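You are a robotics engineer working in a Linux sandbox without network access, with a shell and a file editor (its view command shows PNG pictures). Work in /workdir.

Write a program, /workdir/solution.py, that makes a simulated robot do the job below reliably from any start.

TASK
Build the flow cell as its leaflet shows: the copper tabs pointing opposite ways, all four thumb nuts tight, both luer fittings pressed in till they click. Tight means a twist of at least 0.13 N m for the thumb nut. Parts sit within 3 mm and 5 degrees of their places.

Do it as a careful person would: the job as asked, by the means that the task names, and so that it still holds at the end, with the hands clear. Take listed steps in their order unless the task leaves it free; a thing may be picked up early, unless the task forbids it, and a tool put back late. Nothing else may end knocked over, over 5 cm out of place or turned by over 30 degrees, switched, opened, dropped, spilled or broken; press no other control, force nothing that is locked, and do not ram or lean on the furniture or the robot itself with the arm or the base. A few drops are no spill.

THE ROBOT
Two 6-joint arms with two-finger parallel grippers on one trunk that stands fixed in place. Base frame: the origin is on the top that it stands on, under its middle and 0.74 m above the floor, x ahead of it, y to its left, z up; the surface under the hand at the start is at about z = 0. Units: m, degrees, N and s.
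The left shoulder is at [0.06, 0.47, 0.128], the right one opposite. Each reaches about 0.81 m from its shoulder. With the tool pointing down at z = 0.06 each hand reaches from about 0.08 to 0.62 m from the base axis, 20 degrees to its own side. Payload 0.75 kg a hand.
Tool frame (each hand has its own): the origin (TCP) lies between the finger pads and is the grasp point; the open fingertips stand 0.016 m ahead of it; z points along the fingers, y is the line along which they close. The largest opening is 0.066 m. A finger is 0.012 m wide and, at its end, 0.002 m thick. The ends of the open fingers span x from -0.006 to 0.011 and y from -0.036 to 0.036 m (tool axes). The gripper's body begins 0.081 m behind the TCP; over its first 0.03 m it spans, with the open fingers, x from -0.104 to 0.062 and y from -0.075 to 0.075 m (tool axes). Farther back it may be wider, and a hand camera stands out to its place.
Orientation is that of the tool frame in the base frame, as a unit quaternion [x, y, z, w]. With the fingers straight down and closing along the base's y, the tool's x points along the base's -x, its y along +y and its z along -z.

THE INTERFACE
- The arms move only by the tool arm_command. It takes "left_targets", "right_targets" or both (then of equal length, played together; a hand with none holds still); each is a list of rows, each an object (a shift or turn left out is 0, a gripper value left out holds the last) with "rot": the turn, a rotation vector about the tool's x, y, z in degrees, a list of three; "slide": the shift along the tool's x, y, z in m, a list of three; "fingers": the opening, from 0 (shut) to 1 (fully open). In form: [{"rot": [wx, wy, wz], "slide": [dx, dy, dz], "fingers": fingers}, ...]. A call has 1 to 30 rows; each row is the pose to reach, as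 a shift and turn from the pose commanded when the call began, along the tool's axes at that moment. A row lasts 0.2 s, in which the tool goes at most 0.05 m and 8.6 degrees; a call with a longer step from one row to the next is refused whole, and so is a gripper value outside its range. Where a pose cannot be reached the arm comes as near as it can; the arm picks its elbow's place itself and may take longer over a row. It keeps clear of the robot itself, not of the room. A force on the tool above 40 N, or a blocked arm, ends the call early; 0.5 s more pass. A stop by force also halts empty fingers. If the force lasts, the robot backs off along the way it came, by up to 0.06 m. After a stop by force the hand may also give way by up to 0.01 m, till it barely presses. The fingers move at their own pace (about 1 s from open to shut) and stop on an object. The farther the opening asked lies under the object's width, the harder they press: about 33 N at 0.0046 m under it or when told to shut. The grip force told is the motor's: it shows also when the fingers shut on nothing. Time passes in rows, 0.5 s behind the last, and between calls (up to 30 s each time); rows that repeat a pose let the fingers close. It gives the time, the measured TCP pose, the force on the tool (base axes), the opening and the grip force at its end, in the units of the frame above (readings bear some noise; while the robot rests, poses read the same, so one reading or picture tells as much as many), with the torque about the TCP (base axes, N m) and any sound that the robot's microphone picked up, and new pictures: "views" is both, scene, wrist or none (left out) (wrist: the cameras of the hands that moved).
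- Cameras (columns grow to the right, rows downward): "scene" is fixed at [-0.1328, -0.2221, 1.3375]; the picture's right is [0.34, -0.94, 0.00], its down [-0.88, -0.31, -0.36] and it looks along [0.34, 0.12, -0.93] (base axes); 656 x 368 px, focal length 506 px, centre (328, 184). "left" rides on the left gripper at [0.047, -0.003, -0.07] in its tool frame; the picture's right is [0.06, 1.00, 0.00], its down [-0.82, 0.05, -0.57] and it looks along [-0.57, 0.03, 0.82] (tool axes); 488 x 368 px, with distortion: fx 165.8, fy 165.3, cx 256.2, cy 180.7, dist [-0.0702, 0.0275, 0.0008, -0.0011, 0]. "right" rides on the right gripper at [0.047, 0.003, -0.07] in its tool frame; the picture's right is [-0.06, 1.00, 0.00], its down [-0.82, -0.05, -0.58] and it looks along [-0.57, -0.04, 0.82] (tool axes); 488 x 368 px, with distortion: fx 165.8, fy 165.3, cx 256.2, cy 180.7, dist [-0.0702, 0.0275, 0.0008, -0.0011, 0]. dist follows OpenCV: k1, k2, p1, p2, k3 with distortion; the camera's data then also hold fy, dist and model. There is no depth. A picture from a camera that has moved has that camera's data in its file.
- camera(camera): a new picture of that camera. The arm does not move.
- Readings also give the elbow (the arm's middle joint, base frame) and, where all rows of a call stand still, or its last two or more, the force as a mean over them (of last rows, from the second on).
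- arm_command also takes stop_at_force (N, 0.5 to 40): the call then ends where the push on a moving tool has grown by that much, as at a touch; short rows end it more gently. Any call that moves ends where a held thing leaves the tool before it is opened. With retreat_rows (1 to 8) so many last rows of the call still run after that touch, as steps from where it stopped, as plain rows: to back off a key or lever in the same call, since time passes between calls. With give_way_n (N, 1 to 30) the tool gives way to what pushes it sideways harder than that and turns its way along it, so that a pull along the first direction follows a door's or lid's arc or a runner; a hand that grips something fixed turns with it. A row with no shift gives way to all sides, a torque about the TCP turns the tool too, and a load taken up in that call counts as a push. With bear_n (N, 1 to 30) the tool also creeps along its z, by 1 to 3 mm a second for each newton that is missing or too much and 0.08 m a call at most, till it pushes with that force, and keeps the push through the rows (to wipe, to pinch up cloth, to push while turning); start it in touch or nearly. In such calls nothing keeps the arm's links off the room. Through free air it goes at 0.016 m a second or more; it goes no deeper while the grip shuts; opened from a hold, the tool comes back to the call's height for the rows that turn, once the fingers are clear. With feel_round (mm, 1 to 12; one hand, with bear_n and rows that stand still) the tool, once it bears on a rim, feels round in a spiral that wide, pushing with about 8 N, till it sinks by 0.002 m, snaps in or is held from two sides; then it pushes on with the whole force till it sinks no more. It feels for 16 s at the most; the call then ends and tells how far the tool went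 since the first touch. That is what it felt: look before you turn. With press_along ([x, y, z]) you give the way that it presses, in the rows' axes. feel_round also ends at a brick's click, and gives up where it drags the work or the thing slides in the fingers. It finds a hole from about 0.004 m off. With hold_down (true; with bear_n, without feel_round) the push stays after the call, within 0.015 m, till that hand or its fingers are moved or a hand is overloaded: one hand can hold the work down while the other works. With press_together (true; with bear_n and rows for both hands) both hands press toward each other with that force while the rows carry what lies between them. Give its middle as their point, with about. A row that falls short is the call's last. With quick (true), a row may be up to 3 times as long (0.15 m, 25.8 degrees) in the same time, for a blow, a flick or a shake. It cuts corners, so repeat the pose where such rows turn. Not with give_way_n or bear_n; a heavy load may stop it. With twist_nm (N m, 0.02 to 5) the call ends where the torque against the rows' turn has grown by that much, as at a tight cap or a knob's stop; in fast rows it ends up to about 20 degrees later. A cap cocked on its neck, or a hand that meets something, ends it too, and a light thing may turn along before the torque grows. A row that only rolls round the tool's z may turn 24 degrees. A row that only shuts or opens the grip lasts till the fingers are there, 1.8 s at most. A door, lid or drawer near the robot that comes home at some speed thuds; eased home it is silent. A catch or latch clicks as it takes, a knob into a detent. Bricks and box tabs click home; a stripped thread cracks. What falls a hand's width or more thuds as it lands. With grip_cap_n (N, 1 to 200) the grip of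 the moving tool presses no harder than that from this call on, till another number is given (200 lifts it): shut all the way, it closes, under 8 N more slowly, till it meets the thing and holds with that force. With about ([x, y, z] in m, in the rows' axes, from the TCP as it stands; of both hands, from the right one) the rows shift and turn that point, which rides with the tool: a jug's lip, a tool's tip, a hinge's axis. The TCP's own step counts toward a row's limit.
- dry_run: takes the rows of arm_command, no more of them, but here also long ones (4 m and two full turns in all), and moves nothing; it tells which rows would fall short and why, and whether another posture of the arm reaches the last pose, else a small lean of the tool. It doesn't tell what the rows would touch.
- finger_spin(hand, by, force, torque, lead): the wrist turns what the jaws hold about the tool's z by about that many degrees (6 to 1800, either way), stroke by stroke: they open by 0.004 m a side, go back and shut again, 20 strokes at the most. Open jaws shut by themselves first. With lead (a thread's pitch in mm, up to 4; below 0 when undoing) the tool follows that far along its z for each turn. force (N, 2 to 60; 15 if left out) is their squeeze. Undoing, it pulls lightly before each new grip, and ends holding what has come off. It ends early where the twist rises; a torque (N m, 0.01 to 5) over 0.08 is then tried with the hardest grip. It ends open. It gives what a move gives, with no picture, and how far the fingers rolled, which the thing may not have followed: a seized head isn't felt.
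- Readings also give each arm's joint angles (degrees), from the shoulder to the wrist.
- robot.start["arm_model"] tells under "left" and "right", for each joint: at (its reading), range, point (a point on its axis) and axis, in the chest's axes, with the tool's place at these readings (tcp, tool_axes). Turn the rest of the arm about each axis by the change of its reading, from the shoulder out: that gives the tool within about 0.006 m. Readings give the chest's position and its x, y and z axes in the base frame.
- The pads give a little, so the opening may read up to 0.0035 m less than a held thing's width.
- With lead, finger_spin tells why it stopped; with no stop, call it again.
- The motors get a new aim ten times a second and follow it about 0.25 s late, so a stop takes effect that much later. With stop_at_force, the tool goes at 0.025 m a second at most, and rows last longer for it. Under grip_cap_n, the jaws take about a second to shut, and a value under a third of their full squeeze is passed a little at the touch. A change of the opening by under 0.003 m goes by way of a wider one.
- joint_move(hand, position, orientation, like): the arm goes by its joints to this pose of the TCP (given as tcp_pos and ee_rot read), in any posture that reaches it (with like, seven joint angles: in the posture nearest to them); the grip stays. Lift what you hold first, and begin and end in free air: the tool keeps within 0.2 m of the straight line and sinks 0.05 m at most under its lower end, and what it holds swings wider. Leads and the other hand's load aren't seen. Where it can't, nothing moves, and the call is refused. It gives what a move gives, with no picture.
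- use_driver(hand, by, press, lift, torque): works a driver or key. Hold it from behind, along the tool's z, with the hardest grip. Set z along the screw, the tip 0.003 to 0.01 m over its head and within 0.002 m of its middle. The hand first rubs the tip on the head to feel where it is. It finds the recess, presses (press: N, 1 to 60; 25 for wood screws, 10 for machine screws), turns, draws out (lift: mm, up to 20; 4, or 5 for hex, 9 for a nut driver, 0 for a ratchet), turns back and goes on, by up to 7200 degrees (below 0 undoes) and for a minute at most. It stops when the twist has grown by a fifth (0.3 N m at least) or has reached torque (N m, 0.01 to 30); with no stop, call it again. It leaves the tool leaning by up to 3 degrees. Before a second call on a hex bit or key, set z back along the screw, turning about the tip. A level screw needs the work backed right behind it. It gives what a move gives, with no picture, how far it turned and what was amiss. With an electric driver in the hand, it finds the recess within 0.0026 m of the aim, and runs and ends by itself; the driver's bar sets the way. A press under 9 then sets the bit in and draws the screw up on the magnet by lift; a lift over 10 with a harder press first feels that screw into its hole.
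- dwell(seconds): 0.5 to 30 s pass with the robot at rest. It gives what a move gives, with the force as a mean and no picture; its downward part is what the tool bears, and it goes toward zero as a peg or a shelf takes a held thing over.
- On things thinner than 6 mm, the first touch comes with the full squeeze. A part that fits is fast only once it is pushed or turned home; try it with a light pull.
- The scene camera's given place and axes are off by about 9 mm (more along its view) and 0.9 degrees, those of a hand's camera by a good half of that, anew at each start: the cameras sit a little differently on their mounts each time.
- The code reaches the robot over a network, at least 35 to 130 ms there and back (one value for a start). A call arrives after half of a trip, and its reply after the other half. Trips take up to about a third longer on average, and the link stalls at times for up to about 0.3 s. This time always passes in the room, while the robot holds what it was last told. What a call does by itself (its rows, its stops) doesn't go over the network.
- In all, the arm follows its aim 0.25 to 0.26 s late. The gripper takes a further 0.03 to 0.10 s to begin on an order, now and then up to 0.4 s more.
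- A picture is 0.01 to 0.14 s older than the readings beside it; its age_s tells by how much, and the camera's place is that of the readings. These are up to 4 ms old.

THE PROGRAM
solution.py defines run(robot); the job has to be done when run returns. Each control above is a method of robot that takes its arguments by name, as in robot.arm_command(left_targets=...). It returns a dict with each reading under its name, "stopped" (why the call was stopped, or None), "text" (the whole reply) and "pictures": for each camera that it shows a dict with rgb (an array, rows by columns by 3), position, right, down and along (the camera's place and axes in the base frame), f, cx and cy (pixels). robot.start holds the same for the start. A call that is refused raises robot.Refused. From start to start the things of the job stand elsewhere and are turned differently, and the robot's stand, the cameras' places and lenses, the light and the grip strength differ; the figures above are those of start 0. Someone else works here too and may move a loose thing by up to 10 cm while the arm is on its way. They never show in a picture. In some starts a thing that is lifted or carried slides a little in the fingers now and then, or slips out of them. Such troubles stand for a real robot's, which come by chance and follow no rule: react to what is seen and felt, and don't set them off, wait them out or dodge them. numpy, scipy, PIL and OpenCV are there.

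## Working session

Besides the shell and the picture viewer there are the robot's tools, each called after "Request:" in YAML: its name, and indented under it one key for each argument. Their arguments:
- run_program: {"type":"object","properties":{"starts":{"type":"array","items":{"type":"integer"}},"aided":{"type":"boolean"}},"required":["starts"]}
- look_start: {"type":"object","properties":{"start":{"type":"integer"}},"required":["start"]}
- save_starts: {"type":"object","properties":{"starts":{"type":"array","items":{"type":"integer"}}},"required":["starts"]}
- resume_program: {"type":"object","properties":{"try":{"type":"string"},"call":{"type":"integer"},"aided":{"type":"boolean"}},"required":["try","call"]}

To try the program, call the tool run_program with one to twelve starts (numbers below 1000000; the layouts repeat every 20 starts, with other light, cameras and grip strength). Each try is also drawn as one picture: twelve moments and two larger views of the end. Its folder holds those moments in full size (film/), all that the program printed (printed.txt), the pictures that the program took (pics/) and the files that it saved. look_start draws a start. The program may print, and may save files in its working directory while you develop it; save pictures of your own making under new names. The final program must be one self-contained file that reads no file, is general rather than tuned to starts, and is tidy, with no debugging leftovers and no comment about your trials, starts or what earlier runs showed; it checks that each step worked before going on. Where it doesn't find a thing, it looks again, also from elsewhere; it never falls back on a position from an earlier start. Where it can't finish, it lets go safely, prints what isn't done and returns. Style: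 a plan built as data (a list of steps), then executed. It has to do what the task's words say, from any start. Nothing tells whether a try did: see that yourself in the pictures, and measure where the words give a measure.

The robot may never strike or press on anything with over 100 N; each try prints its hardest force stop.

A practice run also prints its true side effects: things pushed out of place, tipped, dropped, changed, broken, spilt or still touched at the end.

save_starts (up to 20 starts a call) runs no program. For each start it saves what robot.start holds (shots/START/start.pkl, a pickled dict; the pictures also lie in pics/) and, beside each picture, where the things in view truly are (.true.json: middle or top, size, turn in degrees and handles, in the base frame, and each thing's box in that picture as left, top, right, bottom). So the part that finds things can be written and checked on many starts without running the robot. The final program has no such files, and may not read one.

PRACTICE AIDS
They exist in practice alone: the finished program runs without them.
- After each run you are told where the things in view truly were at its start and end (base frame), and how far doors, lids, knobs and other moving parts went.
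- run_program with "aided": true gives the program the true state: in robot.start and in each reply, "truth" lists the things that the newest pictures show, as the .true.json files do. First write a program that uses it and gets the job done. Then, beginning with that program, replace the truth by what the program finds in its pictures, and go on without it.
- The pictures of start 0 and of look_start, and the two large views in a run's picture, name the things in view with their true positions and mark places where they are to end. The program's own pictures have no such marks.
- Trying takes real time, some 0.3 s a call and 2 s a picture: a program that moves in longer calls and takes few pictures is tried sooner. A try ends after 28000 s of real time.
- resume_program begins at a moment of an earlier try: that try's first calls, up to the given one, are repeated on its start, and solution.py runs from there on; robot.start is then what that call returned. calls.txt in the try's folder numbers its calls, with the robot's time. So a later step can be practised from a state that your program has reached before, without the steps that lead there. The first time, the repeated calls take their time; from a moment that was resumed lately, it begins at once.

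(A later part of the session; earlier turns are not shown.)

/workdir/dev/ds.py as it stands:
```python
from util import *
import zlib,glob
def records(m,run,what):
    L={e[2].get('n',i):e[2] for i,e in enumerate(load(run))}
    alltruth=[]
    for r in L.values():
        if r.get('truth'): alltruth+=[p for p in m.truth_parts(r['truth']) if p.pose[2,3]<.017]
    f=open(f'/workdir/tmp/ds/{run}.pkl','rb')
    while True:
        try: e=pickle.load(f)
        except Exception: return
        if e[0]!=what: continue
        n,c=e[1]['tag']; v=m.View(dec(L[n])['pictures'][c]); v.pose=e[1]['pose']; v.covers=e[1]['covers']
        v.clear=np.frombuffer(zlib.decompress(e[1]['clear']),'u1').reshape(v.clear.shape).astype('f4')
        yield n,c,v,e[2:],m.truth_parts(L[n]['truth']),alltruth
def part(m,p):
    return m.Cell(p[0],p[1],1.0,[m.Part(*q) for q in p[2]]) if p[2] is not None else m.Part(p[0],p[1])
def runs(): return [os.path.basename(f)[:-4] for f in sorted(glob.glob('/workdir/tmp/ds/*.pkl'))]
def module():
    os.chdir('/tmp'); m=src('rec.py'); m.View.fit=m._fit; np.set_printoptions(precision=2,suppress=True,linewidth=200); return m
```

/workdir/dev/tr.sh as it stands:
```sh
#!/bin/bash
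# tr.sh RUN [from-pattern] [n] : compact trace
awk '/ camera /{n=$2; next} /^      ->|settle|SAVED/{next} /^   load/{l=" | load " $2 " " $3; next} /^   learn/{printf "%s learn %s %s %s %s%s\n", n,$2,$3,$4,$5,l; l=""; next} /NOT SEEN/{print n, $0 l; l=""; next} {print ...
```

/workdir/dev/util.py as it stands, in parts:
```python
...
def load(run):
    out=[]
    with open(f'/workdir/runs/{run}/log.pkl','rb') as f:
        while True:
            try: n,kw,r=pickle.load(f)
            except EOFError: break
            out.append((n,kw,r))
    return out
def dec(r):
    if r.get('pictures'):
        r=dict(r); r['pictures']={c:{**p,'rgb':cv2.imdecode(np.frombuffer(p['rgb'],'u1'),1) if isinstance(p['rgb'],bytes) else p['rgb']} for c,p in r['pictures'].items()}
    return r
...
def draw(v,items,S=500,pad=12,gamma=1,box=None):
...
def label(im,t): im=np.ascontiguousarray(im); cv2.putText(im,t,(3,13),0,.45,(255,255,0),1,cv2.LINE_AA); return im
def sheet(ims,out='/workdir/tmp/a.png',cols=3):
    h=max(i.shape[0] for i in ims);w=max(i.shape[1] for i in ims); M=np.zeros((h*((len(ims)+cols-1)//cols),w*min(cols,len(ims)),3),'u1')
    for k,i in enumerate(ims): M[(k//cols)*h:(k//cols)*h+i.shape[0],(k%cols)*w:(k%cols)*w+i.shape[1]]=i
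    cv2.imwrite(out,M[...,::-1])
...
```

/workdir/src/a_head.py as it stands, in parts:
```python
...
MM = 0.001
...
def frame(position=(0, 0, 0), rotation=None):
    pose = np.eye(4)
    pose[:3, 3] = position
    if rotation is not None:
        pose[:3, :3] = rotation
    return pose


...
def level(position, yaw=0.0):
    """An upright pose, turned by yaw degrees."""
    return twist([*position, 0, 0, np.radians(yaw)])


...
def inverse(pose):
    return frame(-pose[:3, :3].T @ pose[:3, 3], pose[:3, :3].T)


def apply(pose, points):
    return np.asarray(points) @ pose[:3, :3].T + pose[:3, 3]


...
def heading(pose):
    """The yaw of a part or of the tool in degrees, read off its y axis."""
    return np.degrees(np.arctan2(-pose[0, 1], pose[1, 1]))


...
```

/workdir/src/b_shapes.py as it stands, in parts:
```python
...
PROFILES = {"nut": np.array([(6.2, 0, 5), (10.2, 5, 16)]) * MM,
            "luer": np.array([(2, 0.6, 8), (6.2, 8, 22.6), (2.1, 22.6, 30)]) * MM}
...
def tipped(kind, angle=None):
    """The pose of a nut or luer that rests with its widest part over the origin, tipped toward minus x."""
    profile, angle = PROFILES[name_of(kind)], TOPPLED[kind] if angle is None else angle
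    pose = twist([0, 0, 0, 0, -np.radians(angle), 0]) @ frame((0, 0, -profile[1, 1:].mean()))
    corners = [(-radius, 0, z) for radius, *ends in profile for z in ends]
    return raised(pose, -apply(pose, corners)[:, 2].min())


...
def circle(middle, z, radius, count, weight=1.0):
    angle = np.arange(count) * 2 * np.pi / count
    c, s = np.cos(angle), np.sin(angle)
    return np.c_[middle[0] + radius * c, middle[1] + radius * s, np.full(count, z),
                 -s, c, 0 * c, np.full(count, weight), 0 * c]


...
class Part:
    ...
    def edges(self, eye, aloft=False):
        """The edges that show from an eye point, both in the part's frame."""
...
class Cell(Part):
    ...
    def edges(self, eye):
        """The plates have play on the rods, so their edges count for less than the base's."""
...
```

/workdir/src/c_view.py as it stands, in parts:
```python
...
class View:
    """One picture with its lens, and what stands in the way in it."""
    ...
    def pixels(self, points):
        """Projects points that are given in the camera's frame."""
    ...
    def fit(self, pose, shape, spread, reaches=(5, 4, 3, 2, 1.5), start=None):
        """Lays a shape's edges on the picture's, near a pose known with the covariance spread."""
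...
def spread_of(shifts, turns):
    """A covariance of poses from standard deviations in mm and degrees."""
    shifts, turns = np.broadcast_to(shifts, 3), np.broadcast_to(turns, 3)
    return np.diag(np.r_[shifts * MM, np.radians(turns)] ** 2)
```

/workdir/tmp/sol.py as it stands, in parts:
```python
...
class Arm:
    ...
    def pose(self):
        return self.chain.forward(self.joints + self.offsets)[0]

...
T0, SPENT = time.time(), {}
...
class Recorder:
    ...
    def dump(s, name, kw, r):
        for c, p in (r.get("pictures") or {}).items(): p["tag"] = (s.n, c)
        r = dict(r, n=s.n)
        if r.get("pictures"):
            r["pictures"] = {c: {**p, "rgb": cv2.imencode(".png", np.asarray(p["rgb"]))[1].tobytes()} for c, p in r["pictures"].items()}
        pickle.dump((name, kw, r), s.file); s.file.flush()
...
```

```bash
cd /workdir && cat > dev/dr.sh <<'E'
#!/bin/bash
bash /workdir/dev/tr.sh $1 | grep -E "STEP drop|TROUBLE|NOW|PUT|RELEASED|stance|ring|CHOICE|NOT SEEN|at grip|width|force|DROP|nut 0|nut 1" | sed -e 's/learn //' -e 's/ innov//' | cut -c1-150
E
chmod +x dev/dr.sh; dev/dr.sh 028_start101; dev/dr.sh 028_start104
```

```text
STEP drop_test 0 attempt 0 call 14
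 candidate nut 0.67 [ 395.8 -167.7 0. -0. 0. ]
 candidate nut 0.66 [ 318.2 -166. 0. -0. 0. ]
 candidate nut 0.66 [ 364.4 -101.6 0. -0. 0. ]
 candidate nut 0.66 [ 466.8 -154.5 0. -0. 0. ]
CHOICE nut right 0.03 tilt 0 [ 395.8 -167.7 0. -0. 0. ] call 16
 stance 18 nut:1.03 leaning nut:0.51 lying nut:0.52 upturned nut:0.55
 ring 18 0.031 0.216
18 nut 0.99 1.0
CHOICE nut right 0.02 tilt 0 [ 395.8 -177.7 -1.2 3.4 0. ] call 18
20 nut 1.0 1.0
 ring 20 0.02 0.137
 at grip [-0.8 -0. 0.5 0.3 0. 0.2] 2.7
 width 0.0199 22.9
 NOW [([395, -177, 45], 164.0, 0)]
 RELEASED 41 [ 396.5 -176. 99. 33.3 138.1]
 NOW [([368, -153, 11], -22.0, 90)]
STEP drop_test 1 attempt 0 call 30
 candidate nut 0.52 [ 366.1 -142.9 0. -0. 0. ]
CHOICE nut right 0.08 tilt 0 [ 366.1 -142.9 0. -0. 0. ] call 32
 stance 34 nut:0.75 leaning nut:0.61 lying nut:0.76 upturned nut:0.79
 ring 34 0.072 0.215
34 NOT SEEN nut 0.75 1.0
 stance 36 nut:0.78 leaning nut:0.69 lying nut:0.60 upturned nut:0.71
 ring 36 0.039 0.243
36 NOT SEEN nut 0.78 1.0
 candidate nut 0.47 [ 368.3 -149.5 0. -0. 0. ]
CHOICE nut right 0.08 tilt 0 [ 368.3 -149.5 0. -0. 0. ] call 65
 stance 68 nut:0.89 leaning nut:0.64 lying nut:0.82 upturned nut:0.71
 ring 68 0.069 0.217
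68 nut 0.88 1.0
CHOICE nut right 0.08 tilt 0 [ 369.9 -150.4 -0.7 -0.6 0. ] call 68
70 nut 0.73 1.0
 ring 70 0.095 0.138
 at grip [-0.8 0.6 0.2 -0.2 0. 0.2] 1.8
 width 0.0218 23.6
 NOW [([367, -153, 49], -20.0, 90)]
 RELEASED 50 [ 368.8 -150. 70. 89.8 129.5]
 NOW [([356, -161, 11], -52.0, 90)]
STEP drop_test 2 attempt 0 call 81
 candidate nut 0.45 [ 351.3 -160.9 0. -0. 0. ]
 candidate nut 0.47 [ 356.8 -159.4 0. -0. 0. ]
CHOICE nut right 0.17 tilt 0 [ 356.8 -159.4 0. -0. 0. ] call 110
 stance 113 nut:0.78 leaning nut:0.50 lying nut:0.78 upturned nut:0.60
113 lying nut 0.77 1.0
CHOICE nut right 3.0 tilt 0 [ 356.7 -160.8 -0.6 41.8 0. ] call 113
116 NOT SEEN lying nut 0.0 1.0
116 NOT SEEN lying nut 0.2 1.0
TROUBLE drop_test 2 the lying nut doesn't lie as it seemed to
STEP drop_test 2 attempt 1 call 117
CHOICE nut right 3.0 tilt 0 [ 356.7 -160.8 -0.6 41.8 0. ] call 117
 stance 119 nut:0.74 leaning nut:0.66 lying nut:0.68 upturned nut:0.55
 ring 119 0.05 0.264
119 nut 1.0 1.0
CHOICE nut right 0.02 tilt 0 [ 452.3 -134.6 -0.9 -0. 0.1] call 119
122 nut 1.0 0.96
 ring 122 0.036 0.135
124 nut 0.97 1.0
 ring 124 0.023 0.117
 at grip [0.8 0.1 0.4 0.1 0.5 0.1] 2.1
 width 0.02 23.5
 NOW [([437, -129, 11], 86.0, 90)]
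 RELEASED 34 [ 449.4 -147.2 96.3 29.7 145.8]
 NOW [([437, -129, 11], 86.0, 90)]
STEP drop_test 3 attempt 0 call 134
 candidate nut 0.63 [ 437.1 -119.8 0. -0. 0. ]
CHOICE nut right 0.02 tilt 0 [ 437.1 -119.8 0. -0. 0. ] call 136
 stance 138 nut:0.64 leaning nut:0.53 lying nut:0.89 upturned nut:0.63
138 lying nut 0.87 1.0
CHOICE nut right 2.23 tilt 0 [ 417.6 -111.4 -0.2 -2.3 0. ] call 138
141 lying nut 0.92 1.0
 at grip [ 0.4 -0.4 1.5 0.2 0.5 0.1] 1.8
 width 0.02 22.6
 PUT [ 450.4 -146.7 -0.1 -0. 0. ] tool [ 452.8 -137.1 37.3 0.7 178.7] tilt 1
 NOW [([429, -131, 10], 127.0, 47)]
CHOICE nut right 1.18 tilt 38 [ 450.4 -146.7 -0.1 -0. 0. ] call 152
 stance 154 nut:0.66 leaning nut:0.80 lying nut:0.54 upturned nut:0.50
154 leaning nut 0.81 1.0
CHOICE nut right 2.33 tilt 0 [ 414.1 -112.9 -0.6 -127.5 0. ] call 154
157 leaning nut 0.93 1.0
 at grip [-0.5 0.6 -0.9 -0.1 -0.2 -0.2] 2.4
 width 0.0203 23.0
 PUT [ 450.4 -146.7 -0.1 -0. 0. ] tool [ 448. -145.5 23.8 -180. 179.2] tilt 0
 NOW [([467, -192, 10], -8.0, 90)]
CHOICE nut right 1.1 tilt 38 [ 450.4 -146.7 -0.1 -0. 0. ] call 170
 stance 173 nut:0.58 leaning nut:0.56 lying nut:0.88 upturned nut:0.59
173 lying nut 0.89 1.0
CHOICE nut right 1.2 tilt 38 [ 449.2 -185.1 -1.2 83.5 0.1] call 173
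176 lying nut 0.93 1.0
 at grip [-0.4 -0.5 0.2 0.2 0.1 -0. ] 2.4
 width 0.0195 22.9
 PUT [ 386.9 -171.4 7.4 -30. 74. ] tool [ 403.6 -182. 19.9 -29.9 143.5] tilt -36
 NOW [([415, -192, 8], -166.0, 0)]
CHOICE nut right 2.27 tilt 0 [ 386.9 -171.4 7.4 -30. 0. ] call 189
 stance 191 nut:1.00 leaning nut:0.55 lying nut:0.58 upturned nut:0.60
 ring 191 0.043 0.223
191 nut 0.97 1.0
CHOICE nut right 0.02 tilt 0 [ 398.7 -178.2 -1. -0.5 0. ] call 191
194 nut 0.98 1.0
 ring 194 0.015 0.136
 at grip [-0.6 -0.9 0.1 0.1 0.1 0.2] 2.0
 width 0.0194 23.0
 NOW [([417, -193, 45], -167.0, 1)]
 PUT [ 399.1 -178.4 -0.9 -0.4 0. ] tool [ 400.9 -178.2 20.6 29.7 179.5] tilt 0
 NOW [([415, -193, 8], -167.0, 0)]
STEP drop_test 0 attempt 0 call 14
 candidate nut 0.71 [192.8 -20.8 0. -0. 0. ]
 candidate nut 0.7 [ 174.7 -164.4 0. -0. 0. ]
 candidate nut 0.68 [389.2 -43.9 0. -0. 0. ]
 candidate nut 0.68 [397.5 5.6 0. -0. 0. ]
CHOICE nut right 0.09 tilt 0 [ 174.7 -164.4 0. -0. 0. ] call 16
 stance 18 nut:1.04 leaning nut:0.48 lying nut:0.55 upturned nut:0.57
 ring 18 0.019 0.205
18 nut 1.0 1.0
CHOICE nut right 0.09 tilt 0 [ 181.3 -175.9 -1.4 2.4 0. ] call 18
20 nut 0.99 1.0
 ring 20 0.012 0.128
 at grip [-0.1 -0.5 -0.7 0.1 -0.2 0.1] 3.6
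 width 0.0192 27.1
 NOW [([406, -66, 8], 94.0, 0), ([414, -16, 8], -180.0, 0), ([189, -185, 48], 106.0, 0)]
 RELEASED 65 [ 179.7 -175.9 99.8 121.5 115. ]
 NOW [([406, -66, 8], 94.0, 0), ([414, -16, 8], -180.0, 0), ([142, -123, 8], -13.0, 180)]
STEP drop_test 1 attempt 0 call 30
 candidate nut 0.68 [ 128.5 -103.3 0. -0. 0. ]
CHOICE nut right 0.13 tilt 0 [ 128.5 -103.3 0. -0. 0. ] call 32
 stance 34 nut:0.98 leaning nut:0.65 lying nut:0.64 upturned nut:0.92
 ring 34 0.201 0.207
34 upturned nut 0.94 1.0
CHOICE nut right 1.43 tilt 38 [ 132.1 -115.7 -1.2 3.9 0. ] call 34
37 upturned nut 0.88 1.0
 ring 37 0.249 0.112
 at grip [-1.2 -0.5 -0.1 0.3 -0.3 -0. ] 1.4
 width 0.0195 26.9
 PUT [ 175.2 -172.8 8.1 -39. 74. ] tool [ 192.1 -181.4 15.5 -30.3 144.3] tilt -36
 NOW [([406, -66, 8], 94.0, 0), ([414, -16, 8], -180.0, 0), ([193, -185, 11], -122.0, 90)]
CHOICE nut right 1.43 tilt 38 [ 175.2 -172.8 8.1 -39. 0. ] call 50
 stance 53 nut:0.81 leaning nut:0.71 lying nut:0.67 upturned nut:0.59
 ring 53 0.123 0.211
53 upturned nut 0.64 1.0
CHOICE nut right 1.41 tilt 38 [ 182.1 -173.2 -1.1 4.4 0.1] call 53
56 NOT SEEN upturned nut 0.51 1.0
56 NOT SEEN upturned nut 0.55 1.0
TROUBLE drop_test 1 the upturned nut doesn't lie as it seemed to
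STEP drop_test 1 attempt 1 call 57
CHOICE nut right 1.41 tilt 38 [ 182.1 -173.2 -1.1 4.4 0.1] call 57
 stance 59 nut:0.65 leaning nut:0.66 lying nut:0.76 upturned nut:0.52
59 lying nut 0.79 1.0
CHOICE nut right 1.34 tilt 38 [ 185.3 -172.4 -0.9 -40.7 0. ] call 59
62 lying nut 0.8 1.0
 at grip [ 0.1 0.3 0.4 0.1 -0. -0.3] 3.4
 width 0.0196 26.9
 PUT [ 171.3 -170.6 7.3 -30. 74. ] tool [ 189.6 -180.1 18.4 -30.1 144.1] tilt -36
 NOW [([406, -66, 8], 94.0, 0), ([414, -16, 8], -180.0, 0), ([186, -187, 8], -164.0, 0)]
CHOICE nut right 1.32 tilt 38 [ 171.3 -170.6 7.3 -30. 0. ] call 73
 stance 75 nut:1.02 leaning nut:0.55 lying nut:0.56 upturned nut:0.57
 ring 75 0.025 0.214
75 nut 0.98 1.0
CHOICE nut right 0.1 tilt 0 [ 175.3 -180.8 -1. -0. 0. ] call 75
79 nut 0.99 1.0
 ring 79 0.019 0.126
 at grip [ 0. -1.1 -0.2 -0.2 -0. -0.1] 2.4
 width 0.0195 27.1
 NOW [([406, -66, 8], 94.0, 0), ([414, -16, 8], -180.0, 0), ([186, -188, 48], -164.0, 0)]
 RELEASED 26 [ 177.7 -180. 72.4 120.4 153.1]
 NOW [([406, -66, 8], 94.0, 0), ([414, -16, 8], -180.0, 0), ([144, -124, 8], -125.0, 180)]
STEP drop_test 2 attempt 0 call 90
 candidate nut 0.68 [ 130.1 -105. 0. -0. 0. ]
CHOICE nut right 0.02 tilt 0 [ 130.1 -105. 0. -0. 0. ] call 92
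 stance 94 nut:1.00 leaning nut:0.63 lying nut:0.61 upturned nut:0.83
 ring 94 0.256 0.206
94 upturned nut 0.9 1.0
CHOICE nut right 1.41 tilt 38 [ 133.8 -117.3 -1.3 -5.1 0. ] call 94
97 upturned nut 0.84 1.0
 ring 97 0.335 0.113
 at grip [-0.5 -1.1 -0.9 0.1 -0.2 -0. ] 4.3
 width 0.0198 27.3
 PUT [ 173.6 -177.1 9.3 175.5 74. ] tool [ 188.9 -184.5 18.4 -30.1 143.8] tilt -36
 NOW [([406, -66, 8], 94.0, 0), ([414, -16, 8], -180.0, 0), ([187, -193, 10], 60.0, 90)]
CHOICE nut right 1.43 tilt 38 [ 173.6 -177.1 9.3 175.5 0. ] call 108
 stance 110 nut:0.70 leaning nut:0.58 lying nut:0.61 upturned nut:0.64
 ring 110 0.095 0.214
110 NOT SEEN nut 0.74 1.0
 stance 112 nut:0.70 leaning nut:0.54 lying nut:0.68 upturned nut:0.55
 ring 112 0.061 0.248
112 NOT SEEN nut 0.68 1.0
 candidate nut 0.5 [ 169.7 -174.3 0. -0. 0. ]
 candidate nut 0.5 [ 169.7 -175.9 0. -0. 0. ]
 candidate nut 0.49 [ 171.4 -174.3 0. -0. 0. ]
 candidate nut 0.47 [ 176.5 -191.1 0. -0. 0. ]
 candidate nut 0.5 [ 169.7 -175.9 0. -0. 0. ]
 candidate nut 0.5 [ 169.7 -174.3 0. -0. 0. ]
 candidate nut 0.5 [ 169.7 -174.3 0. -0. 0. ]
 candidate nut 0.42 [217.8 -49.6 0. -0. 0. ]
 candidate nut 0.61 [424.1 -18.7 0. -0. 0. ]
 candidate nut 0.56 [417.5 -68.2 0. -0. 0. ]
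 candidate nut 0.46 [219.5 -38.5 0. -0. 0. ]
CHOICE nut right 0.23 tilt 0 [417.5 -68.2 0. -0. 0. ] call 136
CHOICE nut right 0.49 tilt 20 [424.1 -18.7 0. -0. 0. ] call 141
 candidate nut 0.5 [ 169.7 -175.9 0. -0. 0. ]
 candidate nut 0.5 [ 169.7 -175.9 0. -0. 0. ]
 candidate nut 0.49 [ 171.4 -174.3 0. -0. 0. ]
 candidate nut 0.47 [ 176.5 -191.1 0. -0. 0. ]
 candidate nut 0.49 [ 169.7 -175.9 0. -0. 0. ]
 candidate nut 0.5 [ 169.7 -174.3 0. -0. 0. ]
 candidate nut 0.5 [ 169.7 -174.3 0. -0. 0. ]
CHOICE nut right 0.04 tilt 0 [ 169.7 -174.3 0. -0. 0. ] call 166
 stance 169 nut:0.66 leaning nut:0.60 lying nut:0.98 upturned nut:0.64
169 lying nut 0.98 1.0
CHOICE nut right 1.32 tilt 38 [ 174.7 -189.2 0.2 -28.3 0. ] call 169
173 lying nut 0.98 1.0
 at grip [-0.7 0.6 0.1 0.1 -0.1 0.2] 1.9
 width 0.0199 27.3
 PUT [ 166.2 -184.3 9.2 -30. 74. ] tool [ 185.6 -194.7 16.4 -30.4 144.3] tilt -36
 NOW [([406, -66, 8], 94.0, 0), ([414, -16, 8], -180.0, 0), ([185, -198, 8], -20.0, 0)]
CHOICE nut right 1.33 tilt 38 [ 166.2 -184.3 9.2 -30. 0. ] call 185
 stance 187 nut:1.02 leaning nut:0.56 lying nut:0.56 upturned nut:0.57
 ring 187 0.029 0.217
187 nut 0.98 1.0
CHOICE nut right 0.09 tilt 0 [ 176.6 -190.6 -0.8 0. 0. ] call 187
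191 nut 0.99 1.0
 ring 191 0.013 0.126
 at grip [-0.8 -0.3 -0.8 0. -0. -0.3] 2.7
 width 0.0195 27.1
 NOW [([406, -66, 8], 94.0, 0), ([414, -16, 8], -180.0, 0), ([184, -197, 49], -20.0, 0)]
 RELEASED 41 [ 173.5 -190.3 142.8 121.2 138.9]
 NOW [([406, -66, 8], 94.0, 0), ([414, -16, 8], -180.0, 0), ([211, -294, 8], 48.0, 180)]
STEP drop_test 3 attempt 0 call 201
 candidate nut 0.66 [ 196.1 -270. 0. -0. 0. ]
CHOICE nut right 0.01 tilt 0 [ 196.1 -270. 0. -0. 0. ] call 203
 stance 205 nut:0.97 leaning nut:0.65 lying nut:0.61 upturned nut:0.91
 ring 205 0.221 0.211
205 upturned nut 0.92 1.0
CHOICE nut right 1.36 tilt 38 [ 205.8 -285.6 -0.3 -0. 0. ] call 205
208 upturned nut 0.85 1.0
 ring 208 0.261 0.112
 at grip [-1.6 -1.1 -0. 0.5 -0.3 0.7] 2.5
 width 0.0197 26.6
 PUT [ 200.5 -285.6 9.5 -0. 74. ] tool [ 218.5 -285.2 16. -0.8 144.3] tilt -36
 NOW [([406, -66, 8], 94.0, 0), ([414, -16, 8], -180.0, 0), ([217, -290, 11], 89.0, 90)]
CHOICE nut right 1.37 tilt 38 [ 200.5 -285.6 9.5 -0. 0. ] call 220
 stance 222 nut:0.71 leaning nut:0.57 lying nut:0.61 upturned nut:0.63
 ring 222 0.051 0.217
222 NOT SEEN nut 0.69 1.0
 stance 224 nut:0.84 leaning nut:0.94 lying nut:0.65 upturned nut:0.65
224 leaning nut 0.94 1.0
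CHOICE nut right 1.15 tilt 38 [ 205.6 -282.9 0.9 0.1 0. ] call 224
227 leaning nut 0.73 1.0
 at grip [-0.5 -0. 0.3 0.1 -0.2 0.1] 3.6
 width 0.0198 26.8
 PUT [ 201.2 -290.5 4. 60. 50. ] tool [ 208.1 -277.8 22.7 59.9 168. ] tilt -12
 NOW [([406, -66, 8], 94.0, 0), ([414, -16, 8], -180.0, 0), ([211, -288, 10], -161.0, 48)]
CHOICE nut right 2.22 tilt 0 [ 201.2 -290.5 4. 60. 0. ] call 241
 stance 243 nut:0.97 leaning nut:0.95 lying nut:0.65 upturned nut:0.54
 ring 243 0.026 0.212
243 nut 0.94 1.0
CHOICE nut right 0.02 tilt 0 [ 201.1 -284.9 -1.2 -0.6 0. ] call 243
245 nut 0.8 1.0
 ring 245 0.03 0.126
 at grip [-0.5 -0.7 1.3 0.1 -0.2 -0.2] 2.6
 width 0.0192 26.6
 NOW [([406, -66, 8], 94.0, 0), ([414, -16, 8], -180.0, 0), ([212, -290, 52], -155.0, 49)]
 PUT [ 201.4 -285.4 -1.6 0.2 0. ] tool [ 204.4 -287.3 17.4 60. 179.6] tilt 0
 NOW [([406, -66, 8], 94.0, 0), ([414, -16, 8], -180.0, 0), ([209, -287, 10], -153.0, 52)]
```

```bash
cd /workdir/dev && python3 t18.py nuts2.pkl 028 && cat > t21.py <<'E'
from ds import *
m=module(); MM=m.MM
D=pickle.load(open('/workdir/tmp/nuts2.pkl','rb')); ims=[]
D=[d for d in D if 20<d[6]<160]
for run,n,p,k,T,s,tilt,z,d in D[int(sys.argv[1]):int(sys.argv[2])]:
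    v=m.View({**p,'rgb':cv2.imdecode(np.frombuffer(p['rgb'],'u1'),1)})
    c=v.pixels(m.apply(T,[(0,0,.008)]))[0]; r=int(v.focal[0]*.017/np.linalg.norm(T[:3,3]))+3
    box=(max(int(c[0]-r),0),max(int(c[1]-r),0),int(c[0]+r),int(c[1]+r))
    ims.append(label(draw(v,[],150,box=box),f'{run[-2:]} {n} {d*1000:.0f} t{tilt}'))
sheet(ims,cols=9); print(len(D))
E
python3 t21.py 0 63
```

```text
190
Counter({(90, False): 126, (0, False): 38, (180, False): 16, (50, False): 10})
136
```

View /workdir/tmp/a.png

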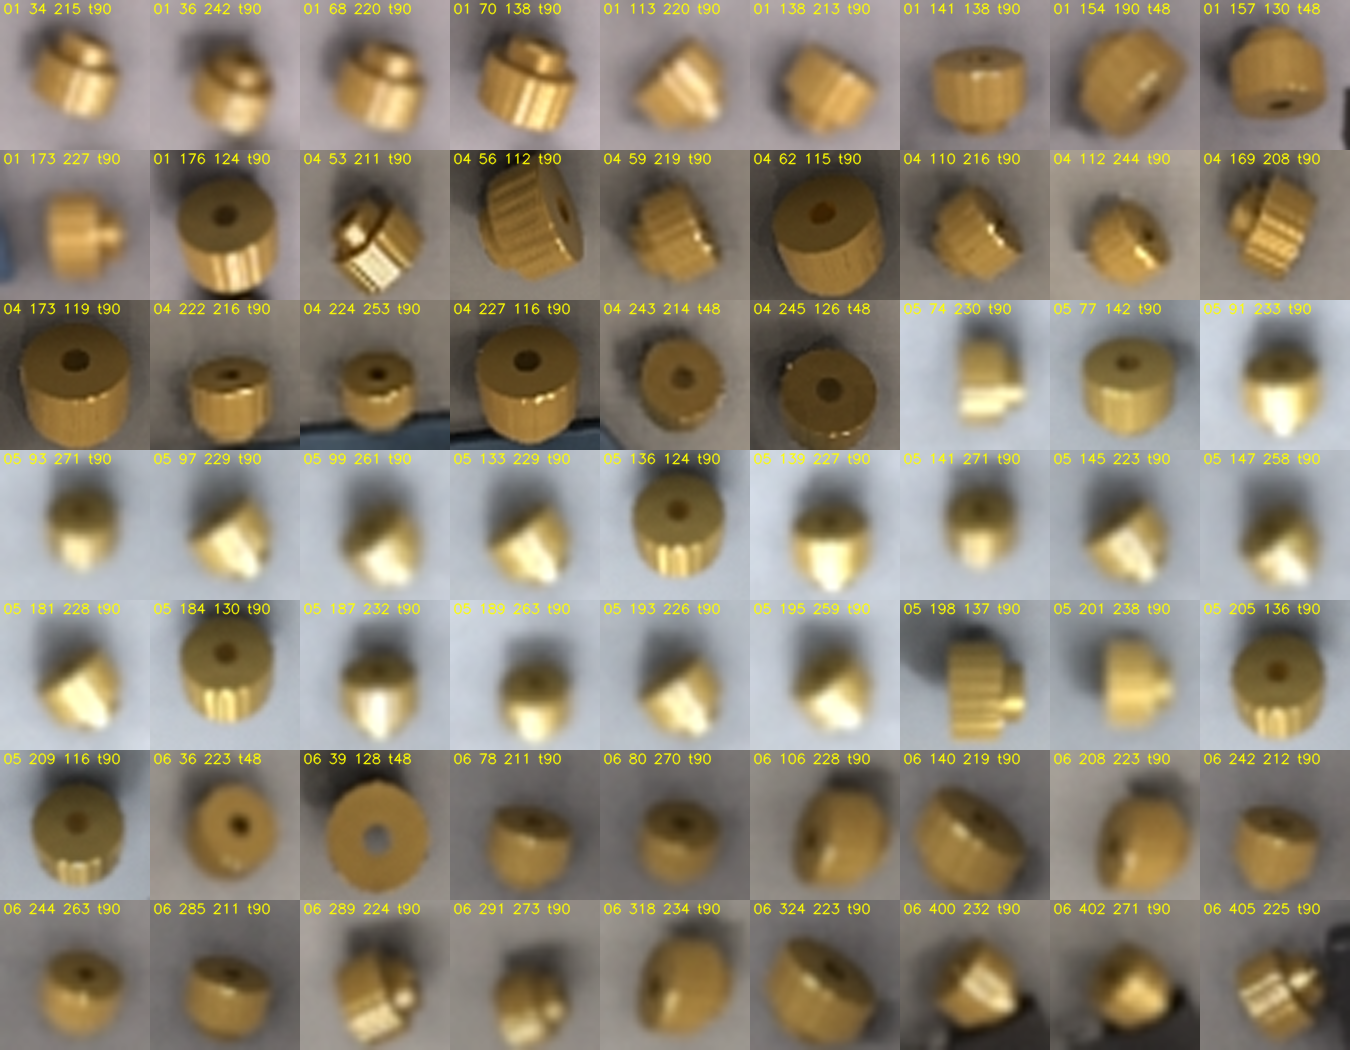

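```bash
cd /workdir/dev && cat > t22.py <<'E'
# hypothesis search for a nut's stance
from ds import *
import time
m=module(); MM=m.MM
D=pickle.load(open('/workdir/tmp/nuts2.pkl','rb'))
def sil(v,T,kind,box):
    P=T@(m.tipped(kind) if kind in m.TOPPLED else np.eye(4)); S=4
    M=np.zeros(((box[3]-box[1])*S,(box[2]-box[0])*S),'u1')
    for r,a,b in m.PROFILES['nut']:
        U=v.pixels(m.apply(P,np.vstack([m.circle((0,0),z,r,24)[:,:3] for z in (a,b)])))
        cv2.fillConvexPoly(M,cv2.convexHull(np.round((U-box[:2]+.5)*S-.5).astype('i4')),255)
    return cv2.resize(M,None,fx=1/S,fy=1/S,interpolation=cv2.INTER_AREA)/255.
def hyps(v,T0):
    W=v.pose@T0; c=v.pixels(m.apply(T0,[(0,0,.009)]))[0]; r=int(v.focal[0]*.021/T0[2,3])+3
    box=np.array([max(int(c[0]-r),0),max(int(c[1]-r),0),min(int(c[0]+r),487),min(int(c[1]+r),367)])
    paint=v.paint('nut')[box[1]:box[3],box[0]:box[2]]
    mid=m.apply(W,(0,0,.009)); out=[]
    for kind in ('nut','upturned nut','leaning nut','lying nut'):
        for yaw in range(0,360,360 if kind in m.ROUND else 24):
            p=m.Part(kind,m.level((*mid[:2],W[2,3]),yaw)); T=m.inverse(v.pose)@p.pose
            S=sil(v,T,kind,box); g=np.dstack(np.mgrid[:S.shape[0],:S.shape[1]][::-1])
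            near=cv2.dilate(S,np.ones((7,7)))*paint
            d=(g*near[...,None]).sum((0,1))/(near.sum()+1e-6)-(g*S[...,None]).sum((0,1))/(S.sum()+1e-6)
            T=m.frame((*(d/v.focal*T[2,3]),0))@T
            f=v.fit(T,p.edges,m.spread_of((2,2,2),(.3,.3,8)),(2.5,2,1.5,1.5))
            S=sil(v,f.pose,kind,box); iou=np.minimum(S,paint).sum()/np.maximum(S,paint*(cv2.dilate(S,np.ones((7,7)))>0)).sum()
            out.append((kind,m.heading(v.pose@f.pose),f.support,iou,f.pose))
    return out
if __name__=='__main__':
    R=[]; t=time.time()
    for run,n,p,k,T,s,tilt,z,d in D[int(sys.argv[1])::2]:
        v=m.View({**p,'rgb':cv2.imdecode(np.frombuffer(p['rgb'],'u1'),1)}); R.append((run,n,tilt,d,hyps(v,T)))
    print((time.time()-t)/len(R)); pickle.dump(R,open(f'/workdir/tmp/hyps{sys.argv[1]}.pkl','wb'))
E
(python3 t22.py 0 & python3 t22.py 1; wait); cat > t23.py <<'E'
import pickle,numpy as np,collections
R=sorted(pickle.load(open('/workdir/tmp/hyps0.pkl','rb'))+pickle.load(open('/workdir/tmp/hyps1.pkl','rb')),key=lambda r:r[:2])
K=lambda t:'nut' if t<20 else 'leaning nut' if t<70 else 'lying nut' if t<140 else 'upturned nut'
for lam in (0,.5,1,2,4):
    C=collections.Counter()
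    for run,n,tilt,d,H in R:
        b=max(H,key=lambda h:h[2]+lam*h[3]); st=lambda k:'stand' if k in('nut','upturned nut') else k[:4]
        C[('near' if d<.17 else 'far',st(K(tilt)),st(b[0]))]+=1
    print(lam,sorted(C.items()))
E
python3 t23.py
```

```text
1.0207296973780582
1.021566333268818
0 [(('far', 'lean', 'lean'), 5), (('far', 'lyin', 'lean'), 16), (('far', 'lyin', 'lyin'), 76), (('far', 'lyin', 'stand'), 3), (('far', 'stand', 'stand'), 25), (('near', 'lean', 'lean'), 5), (('near', 'lyin', 'lean'), 1), (('near', 'lyin', 'lyin'), 30), (('near', 'stand', 'stand'), 29)]
0.5 [(('far', 'lean', 'lean'), 5), (('far', 'lyin', 'lean'), 19), (('far', 'lyin', 'lyin'), 76), (('far', 'stand', 'stand'), 25), (('near', 'lean', 'lean'), 5), (('near', 'lyin', 'lean'), 2), (('near', 'lyin', 'lyin'), 29), (('near', 'stand', 'stand'), 29)]
1 [(('far', 'lean', 'lean'), 5), (('far', 'lyin', 'lean'), 20), (('far', 'lyin', 'lyin'), 75), (('far', 'stand', 'stand'), 25), (('near', 'lean', 'lean'), 5), (('near', 'lyin', 'lean'), 3), (('near', 'lyin', 'lyin'), 28), (('near', 'stand', 'stand'), 29)]
2 [(('far', 'lean', 'lean'), 5), (('far', 'lyin', 'lean'), 22), (('far', 'lyin', 'lyin'), 73), (('far', 'stand', 'stand'), 25), (('near', 'lean', 'lean'), 5), (('near', 'lyin', 'lean'), 3), (('near', 'lyin', 'lyin'), 28), (('near', 'stand', 'stand'), 29)]
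4 [(('far', 'lean', 'lean'), 5), (('far', 'lyin', 'lean'), 26), (('far', 'lyin', 'lyin'), 69), (('far', 'stand', 'stand'), 25), (('near', 'lean', 'lean'), 5), (('near', 'lyin', 'lean'), 3), (('near', 'lyin', 'lyin'), 28), (('near', 'stand', 'stand'), 29)]
```

```bash
cd /workdir/dev && cat > t24.py <<'E'
from ds import *
m=module()
D={(d[0],d[1]):d for d in pickle.load(open('/workdir/tmp/nuts2.pkl','rb'))}
R=sorted(pickle.load(open('/workdir/tmp/hyps0.pkl','rb'))+pickle.load(open('/workdir/tmp/hyps1.pkl','rb')),key=lambda r:r[:2])
K=lambda t:'nut' if t<20 else 'leaning nut' if t<70 else 'lying nut' if t<140 else 'upturned nut'
ims=[]
for run,n,tilt,d,H in R:
    b=max(H,key=lambda h:h[2]); t=max([h for h in H if h[0]==K(tilt)],key=lambda h:h[2])
    if b[0]!=K(tilt) and 20<tilt<160:
        p=D[run,n][2]; v=m.View({**p,'rgb':cv2.imdecode(np.frombuffer(p['rgb'],'u1'),1)})
        c=v.pixels(m.apply(b[4],[(0,0,.008)]))[0]; r=int(v.focal[0]*.017/b[4][2,3])+2
        box=(max(int(c[0]-r),0),max(int(c[1]-r),0),int(c[0]+r),int(c[1]+r))
        for h in (b,t): ims.append(label(draw(v,[(h[4],m.Part(h[0],None).edges(m.inverse(h[4])[:3,3]))],165,box=box),f'{run[-2:]} {n} {h[0][:3]} {h[2]:.2f}'))
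sheet(ims[:40],cols=8)
E
python3 t24.py
```

```text
(no output)
```

View /workdir/tmp/a.png

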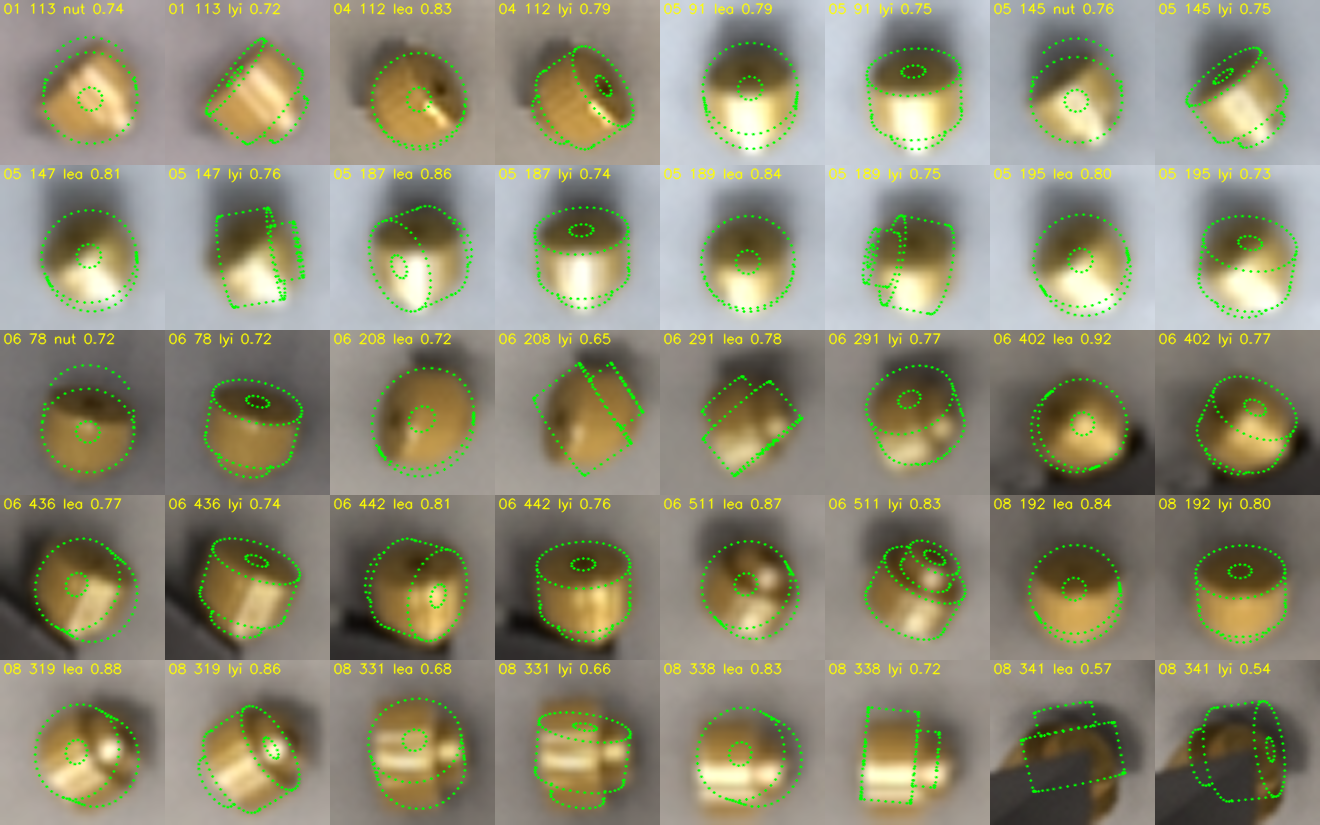

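```bash
cd /workdir && for s in 105 106 107 108; do echo == $s; bash dev/tr.sh 028_start$s | grep -E "STEP drop|TROUBLE|NOW|PUT|RELEASED|CHOICE|at grip|force|DROP|spot" | sed -E 's/\(\[[-0-9]+, [-0-9]+, 8\], [-0-9.]+, 0\),? ?//g' | cut -c1-120 | awk '/CHOICE/{c=$3" "$6" "$7" "$8" "$9; next} /spot/{next} {print}' | head -48; done
```

```text
== 105
STEP drop_test 0 attempt 0 call 14
 at grip [ 0.8 0.3 0.3 -0. 0.4 0.1] 2.2
 NOW [([142, -108, 48], -154.0, 0)]
 RELEASED 33 [ 145.8 -114.4 75. 125.3 146.7]
 NOW []
STEP drop_test 1 attempt 0 call 30
 at grip [-0.2 1.2 -0.5 -0. 0.3 0.3] 2.0
 NOW [([120, -77, 47], -154.0, 0)]
 RELEASED 34 [122.7 -82. 97.5 -32.3 146.3]
 NOW [([164, -55, 8], -16.0, 180)]
STEP drop_test 2 attempt 0 call 46
 at grip [-1.4 -0.2 -0.5 -0.1 0. -0.1] 3.2
 PUT [ 149.1 -112. 12.3 120. 74. ] tool [ 131.8 -120.8 19.9 -149.7 144. ] tilt -36
 NOW [([136, -114, 11], 119.0, 90)]
 at grip [0.7 0.7 0.8 0.2 0.1 0.1] 1.6
 PUT [ 142.1 -118.8 -0.8 120. 0. ] tool [ 145.1 -120. 18.7 119.3 160.1] tilt 20
 NOW [([136, -113, 11], 30.0, 90)]
TROUBLE drop_test 2 no nut is to be seen
STEP drop_test 2 attempt 1 call 129
TROUBLE drop_test 2 the upturned nut doesn't lie as it seemed to
STEP drop_test 2 attempt 2 call 137
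TROUBLE drop_test 2 no nut is to be seen
STEP drop_test 2 attempt 3 call 177
TROUBLE drop_test 2 the upturned nut doesn't lie as it seemed to
STEP drop_test 2 attempt 4 call 185
TROUBLE drop_test 2 the leaning nut doesn't lie as it seemed to
STEP drop_test 2 attempt 5 call 199
 at grip [-0.3 0.6 0.3 -0.1 -0.3 -0.2] 1.5
 PUT [ 131.2 -120.5 7.9 -30. 74. ] tool [ 149.2 -130. 16.9 -30.1 144.2] tilt -36
 NOW []
 at grip [-0.7 -0.4 -0.2 -0.1 0. -0.3] 1.7
 NOW [([138, -122, 48], -64.0, 0)]
 RELEASED 45 [ 141.8 -122.8 102.9 116.8 134.7]
 NOW []
STEP drop_test 3 attempt 0 call 236
TROUBLE drop_test 3 the nut doesn't lie as it seemed to
STEP drop_test 3 attempt 1 call 245
 at grip [-0.9 -0.3 -0.5 -0.2 -0.2 0.1] 3.8
 NOW [([98, -124, 48], 108.0, 0)]
 PUT [ 102.2 -123.8 -1. -0.1 0. ] tool [ 103.7 -122.9 19.3 59.6 179.2] tilt 0
 NOW []
== 106
STEP drop_test 0 attempt 0 call 14
 at grip [-1.2 -0.1 0.2 0. 0.1 -0.1] 2.3
 NOW [([143, -28, 46], -142.0, 0)]
 RELEASED 40 [154.6 -24.5 71.4 89.7 139.5]
 NOW [([125, -90, 10], -16.0, 48)]
STEP drop_test 1 attempt 0 call 32
 at grip [-1.6 0.1 0.6 0.2 -0.1 0.1] 3.2
 PUT [132.9 -97.5 2. 90. 50. ] tool [133.1 -82.4 18.2 89.9 167.7] tilt -12
 NOW []
 at grip [-1.5 1. -0.6 -0.1 -0.1 0. ] 1.8
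 NOW [([123, -91, 47], 19.0, 0)]
 RELEASED 59 [133.7 -88.2 73.2 89.3 120.5]
 NOW [([130, -52, 11], -8.0, 90)]
STEP drop_test 2 attempt 0 call 67
TROUBLE drop_test 2 no nut is to be seen
STEP drop_test 2 attempt 1 call 274
 at grip [-1.8 0.2 -0.9 -0.2 -0.1 0.1] 2.4
 NOW [([130, -52, 11], -8.0, 90)]
 RELEASED 42 [222.3 -21.9 98.9 -59.3 138.1]
 NOW [([130, -52, 11], -8.0, 90), ([287, -10, 11], 134.0, 90)]
STEP drop_test 3 attempt 0 call 340
TROUBLE drop_test 3 the leaning nut doesn't lie as it seemed to
STEP drop_test 3 attempt 1 call 414
TROUBLE drop_test 3 the leaning nut doesn't lie as it seemed to
STEP drop_test 3 attempt 2 call 434
 at grip [-0.6 0.8 -0.4 0.2 -0. -0.1] 2.7
 PUT [ 153. -26.2 -1.1 -120. 0. ] tool [ 150. -30.3 19. -120. 179.5] tilt 0
 NOW [([157, -29, 10], -31.0, 90), ([287, -10, 11], 134.0, 90)]
TROUBLE drop_test 3 no nut stays in sight
STEP drop_test 3 attempt 3 call 523
 at grip [-1.1 -0.8 0.1 0. -0.1 -0.1] 3.4
 NOW [([157, -29, 10], -31.0, 90), ([287, -10, 11], 134.0, 90)]
 PUT [564.9 254.9 -1.5 -3.1 0. ] tool [561.8 257. 19.3 -33.9 151.1] tilt 29
 NOW [([157, -29, 10], -31.0, 90), ([287, -10, 11], 134.0, 90)]
== 107
STEP drop_test 0 attempt 0 call 16
 at grip [-0.3 1. 1.1 -0.1 0.1 -0.4] 3.0
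 NOW [([348, -169, 47], 141.0, 1), ]
 RELEASED 48 [ 352.6 -181.8 97.5 34.5 132.6]
 NOW [([195, -106, 10], -17.0, 90), ]
STEP drop_test 1 attempt 0 call 35
 at grip [ 0.9 -0.2 0.7 -0.2 -0.2 0. ] 1.0
 NOW [([510, -418, 45], -61.0, 1), ([195, -106, 10], -17.0, 90), ]
 RELEASED 60 [ 505.1 -432.2 126.8 4.6 127.8]
 NOW [([572, -406, 8], -20.0, 180), ([195, -106, 10], -17.0, 90), ]
STEP drop_test 2 attempt 0 call 57
 # 89 arm_command stopped in row 4 (right hand): the force on the tool changed by as much as was asked; the commanded po
 at grip [ 19.7 9.9 -17.1 -3.6 8.9 4.3] 1.1
TROUBLE drop_test 2 the fingers didn't get hold of the upturned nut
STEP drop_test 2 attempt 1 call 93
 at grip [-0.4 1.2 -0.1 0. -0.2 0.3] 4.5
 PUT [ 509.6 -430.5 8.1 -51. 74. ] tool [ 517.7 -446.1 14.6 -59.6 144.7] tilt -35
 NOW [([515, -426, 11], 31.0, 90), ([195, -106, 10], -17.0, 90), ]
 at grip [-0. 0.1 0.2 0. 0.1 0.1] 1.7
 PUT [ 505.2 -432. 8.5 -60. 74. ] tool [ 515. -450.2 17.9 -60. 144.2] tilt -36
 NOW [([195, -106, 10], -17.0, 90), ]
 at grip [ 1.3 -0.1 -0.5 0.1 0.3 -0. ] 2.4
 NOW [([512, -429, 44], 107.0, 0), ([195, -106, 10], -17.0, 90), ]
 RELEASED 59 [ 510.4 -444.8 66. 0.6 135.6]
 NOW [([542, -370, 11], -179.0, 90), ([195, -106, 10], -17.0, 90), ]
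STEP drop_test 3 attempt 0 call 149
 # 162 arm_command stopped in row 11 (right hand): the force on the tool passed its limit at 40 N (the readings are from
 # 179 arm_command stopped in row 7 (right hand): the force on the tool passed its limit at 51 N (the readings are from 
 at grip [-12.1 -1.8 -26.6 -1.7 -0.1 2.1] 2.0
TROUBLE drop_test 3 the fingers didn't get hold of the lying nut
STEP drop_test 3 attempt 1 call 182
 # 196 arm_command stopped in row 7 (right hand): the force on the tool passed its limit at 43 N (the readings are from 
 at grip [-13. 1.5 -25.1 -1.7 0.9 1.7] 2.7
TROUBLE drop_test 3 the fingers didn't get hold of the leaning nut
STEP drop_test 3 attempt 2 call 199
 # 211 arm_command stopped in row 5 (right hand): the force on the tool changed by as much as was asked; the commanded p
 at grip [-13.3 -1.9 -19.5 0.1 -0.2 1.2] -0.4
TROUBLE drop_test 3 the fingers didn't get hold of the leaning nut
STEP drop_test 3 attempt 3 call 214
 # 228 arm_command stopped in row 6 (right hand): the force on the tool changed by as much as was asked; the commanded p
 at grip [-16.8 0.8 -18.7 -0.3 -0.1 2.3] 0.8
TROUBLE drop_test 3 the fingers didn't get hold of the leaning nut
STEP drop_test 3 attempt 4 call 231
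TROUBLE drop_test 3 the leaning nut doesn't lie as it seemed to
STEP drop_test 3 attempt 5 call 240
TROUBLE drop_test 3 the nut doesn't lie as it seemed to
== 108
STEP drop_test 0 attempt 0 call 14
 at grip [-1.6 1.1 -0.9 -0.3 -0.1 -0.3] 2.1
 NOW [([125, 133, 47], 129.0, 1)]
 RELEASED 47 [132.8 133.4 142. -62.1 132.4]
 NOW [([247, 49, 11], 19.0, 90)]
STEP drop_test 1 attempt 0 call 31
 at grip [-0.6 0.3 -0.6 -0.1 -0.1 -0.3] 3.2
 PUT [ 130.3 135.8 -1. -120. 0. ] tool [129.9 133.9 23.4 60.2 159.8] tilt 20
 NOW [([123, 130, 11], 151.0, 90)]
TROUBLE drop_test 1 the nut doesn't lie as it seemed to
STEP drop_test 1 attempt 1 call 105
 at grip [-0.3 -0.4 1.2 0.3 -0. 0.3] 3.4
 PUT [130.4 150.3 3.6 -90. 50. ] tool [130.6 134.7 24.9 -89.9 168.5] tilt -12
 NOW [([124, 137, 10], 123.0, 48)]
 at grip [-0.5 0.4 0.3 0. 0. -0.1] 3.6
 PUT [ 130.3 135.8 -1. -120. 0. ] tool [ 128.6 131. 21.2 -119.3 179.9] tilt 0
 NOW [([124, 133, 10], 90.0, 49)]
 at grip [-0.1 0.2 -0.9 0.1 0.1 -0.2] 2.5
 NOW [([126, 133, 50], 93.0, 50)]
 RELEASED 51 [ 137.8 141.9 73.8 -119.8 128. ]
 NOW [([74, 111, 11], 100.0, 90)]
STEP drop_test 2 attempt 0 call 153
 at grip [-6.3 1.2 -9.1 -0.1 -0.2 0.1] 2.8
TROUBLE drop_test 2 the fingers didn't get hold of the lying nut
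STEP drop_test 2 attempt 1 call 188
TROUBLE drop_test 2 no nut is to be seen
STEP drop_test 2 attempt 2 call 257
TROUBLE drop_test 2 no nut is to be seen
STEP drop_test 2 attempt 3 call 287
TROUBLE drop_test 2 the lying nut doesn't lie as it seemed to
STEP drop_test 2 attempt 4 call 329
TROUBLE drop_test 2 the leaning nut doesn't lie as it seemed to
STEP drop_test 2 attempt 5 call 334
TROUBLE drop_test 2 the nut doesn't lie as it seemed to
```

```bash
cd /workdir && ls runs/028_start107/film | head -20; bash dev/tr.sh 028_start107 | grep -n -B8 -A1 "# 162" | cut -c1-170; cd dev; python3 - <<'E'
from util import *
ims=[]
for run,ns in (('028_start107',(15,85,159,176)),('028_start108',(185,))):
    L={e[2].get('n'):e[2] for e in load(run)}
    for n in ns:
        k=min((k for k in L if L[k].get('pictures')),key=lambda k:abs(k-n))
        for c,p in dec(L[k])['pictures'].items(): ims.append(label(p['rgb'][:,:560],f'{run} {k} {c}'))
L=load('028_start107'); ims.append(dec(L[-1][2])['pictures']['scene']['rgb'][:,96:])
sheet(ims,cols=3)
E
```

```text
00_0s.png
01_26s.png
02_63s.png
03_85s.png
04_119s.png
05_154s.png
06_207s.png
07_266s.png
08_338s.png
09_409s.png
10_487s.png
11_491s.png
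118- # 148 arm_command right hand out of reach, approached as far as the arm can: row 1 (row 1: the arm can't take that pose from this posture; short by 0.002 m and 6.0 d
119- NOW [([542, -370, 11], -179.0, 90), ([195, -106, 10], -17.0, 90), ([377, -68, 8], -80.0, 0)]
120-STEP drop_test 3 attempt 0 call 149
121- # 150 arm_command right hand out of reach, approached as far as the arm can: row 1 (row 1: the arm can't take that pose from this posture; short by 0.006 m and 7.0 d
122- # 151 arm_command left hand out of reach, approached as far as the arm can: row 1 (row 1: the arm is stretched; short by 0.046 m and 1.0 degrees)
123- # 153 arm_command left hand out of reach, approached as far as the arm can: row 1 (row 1: the arm is stretched; short by 0.044 m and 1.0 degrees)
124- # 154 arm_command right hand out of reach, approached as far as the arm can: row 1 (row 1: the arm can't take that pose from this posture; short by 0.033 m and 6.0 d
125- # 158 arm_command right hand out of reach, approached as far as the arm can: row 4 (row 4: joint 6 at its end (1 is at the shoulder); short by 0.012 m and 2.0 degree
126: # 162 arm_command stopped in row 11 (right hand): the force on the tool passed its limit at 40 N (the readings are from after the stop); the commanded pose is now th
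127- candidate nut 0.63 [ 539.7 -388.6 0. -0. 0. ]
```

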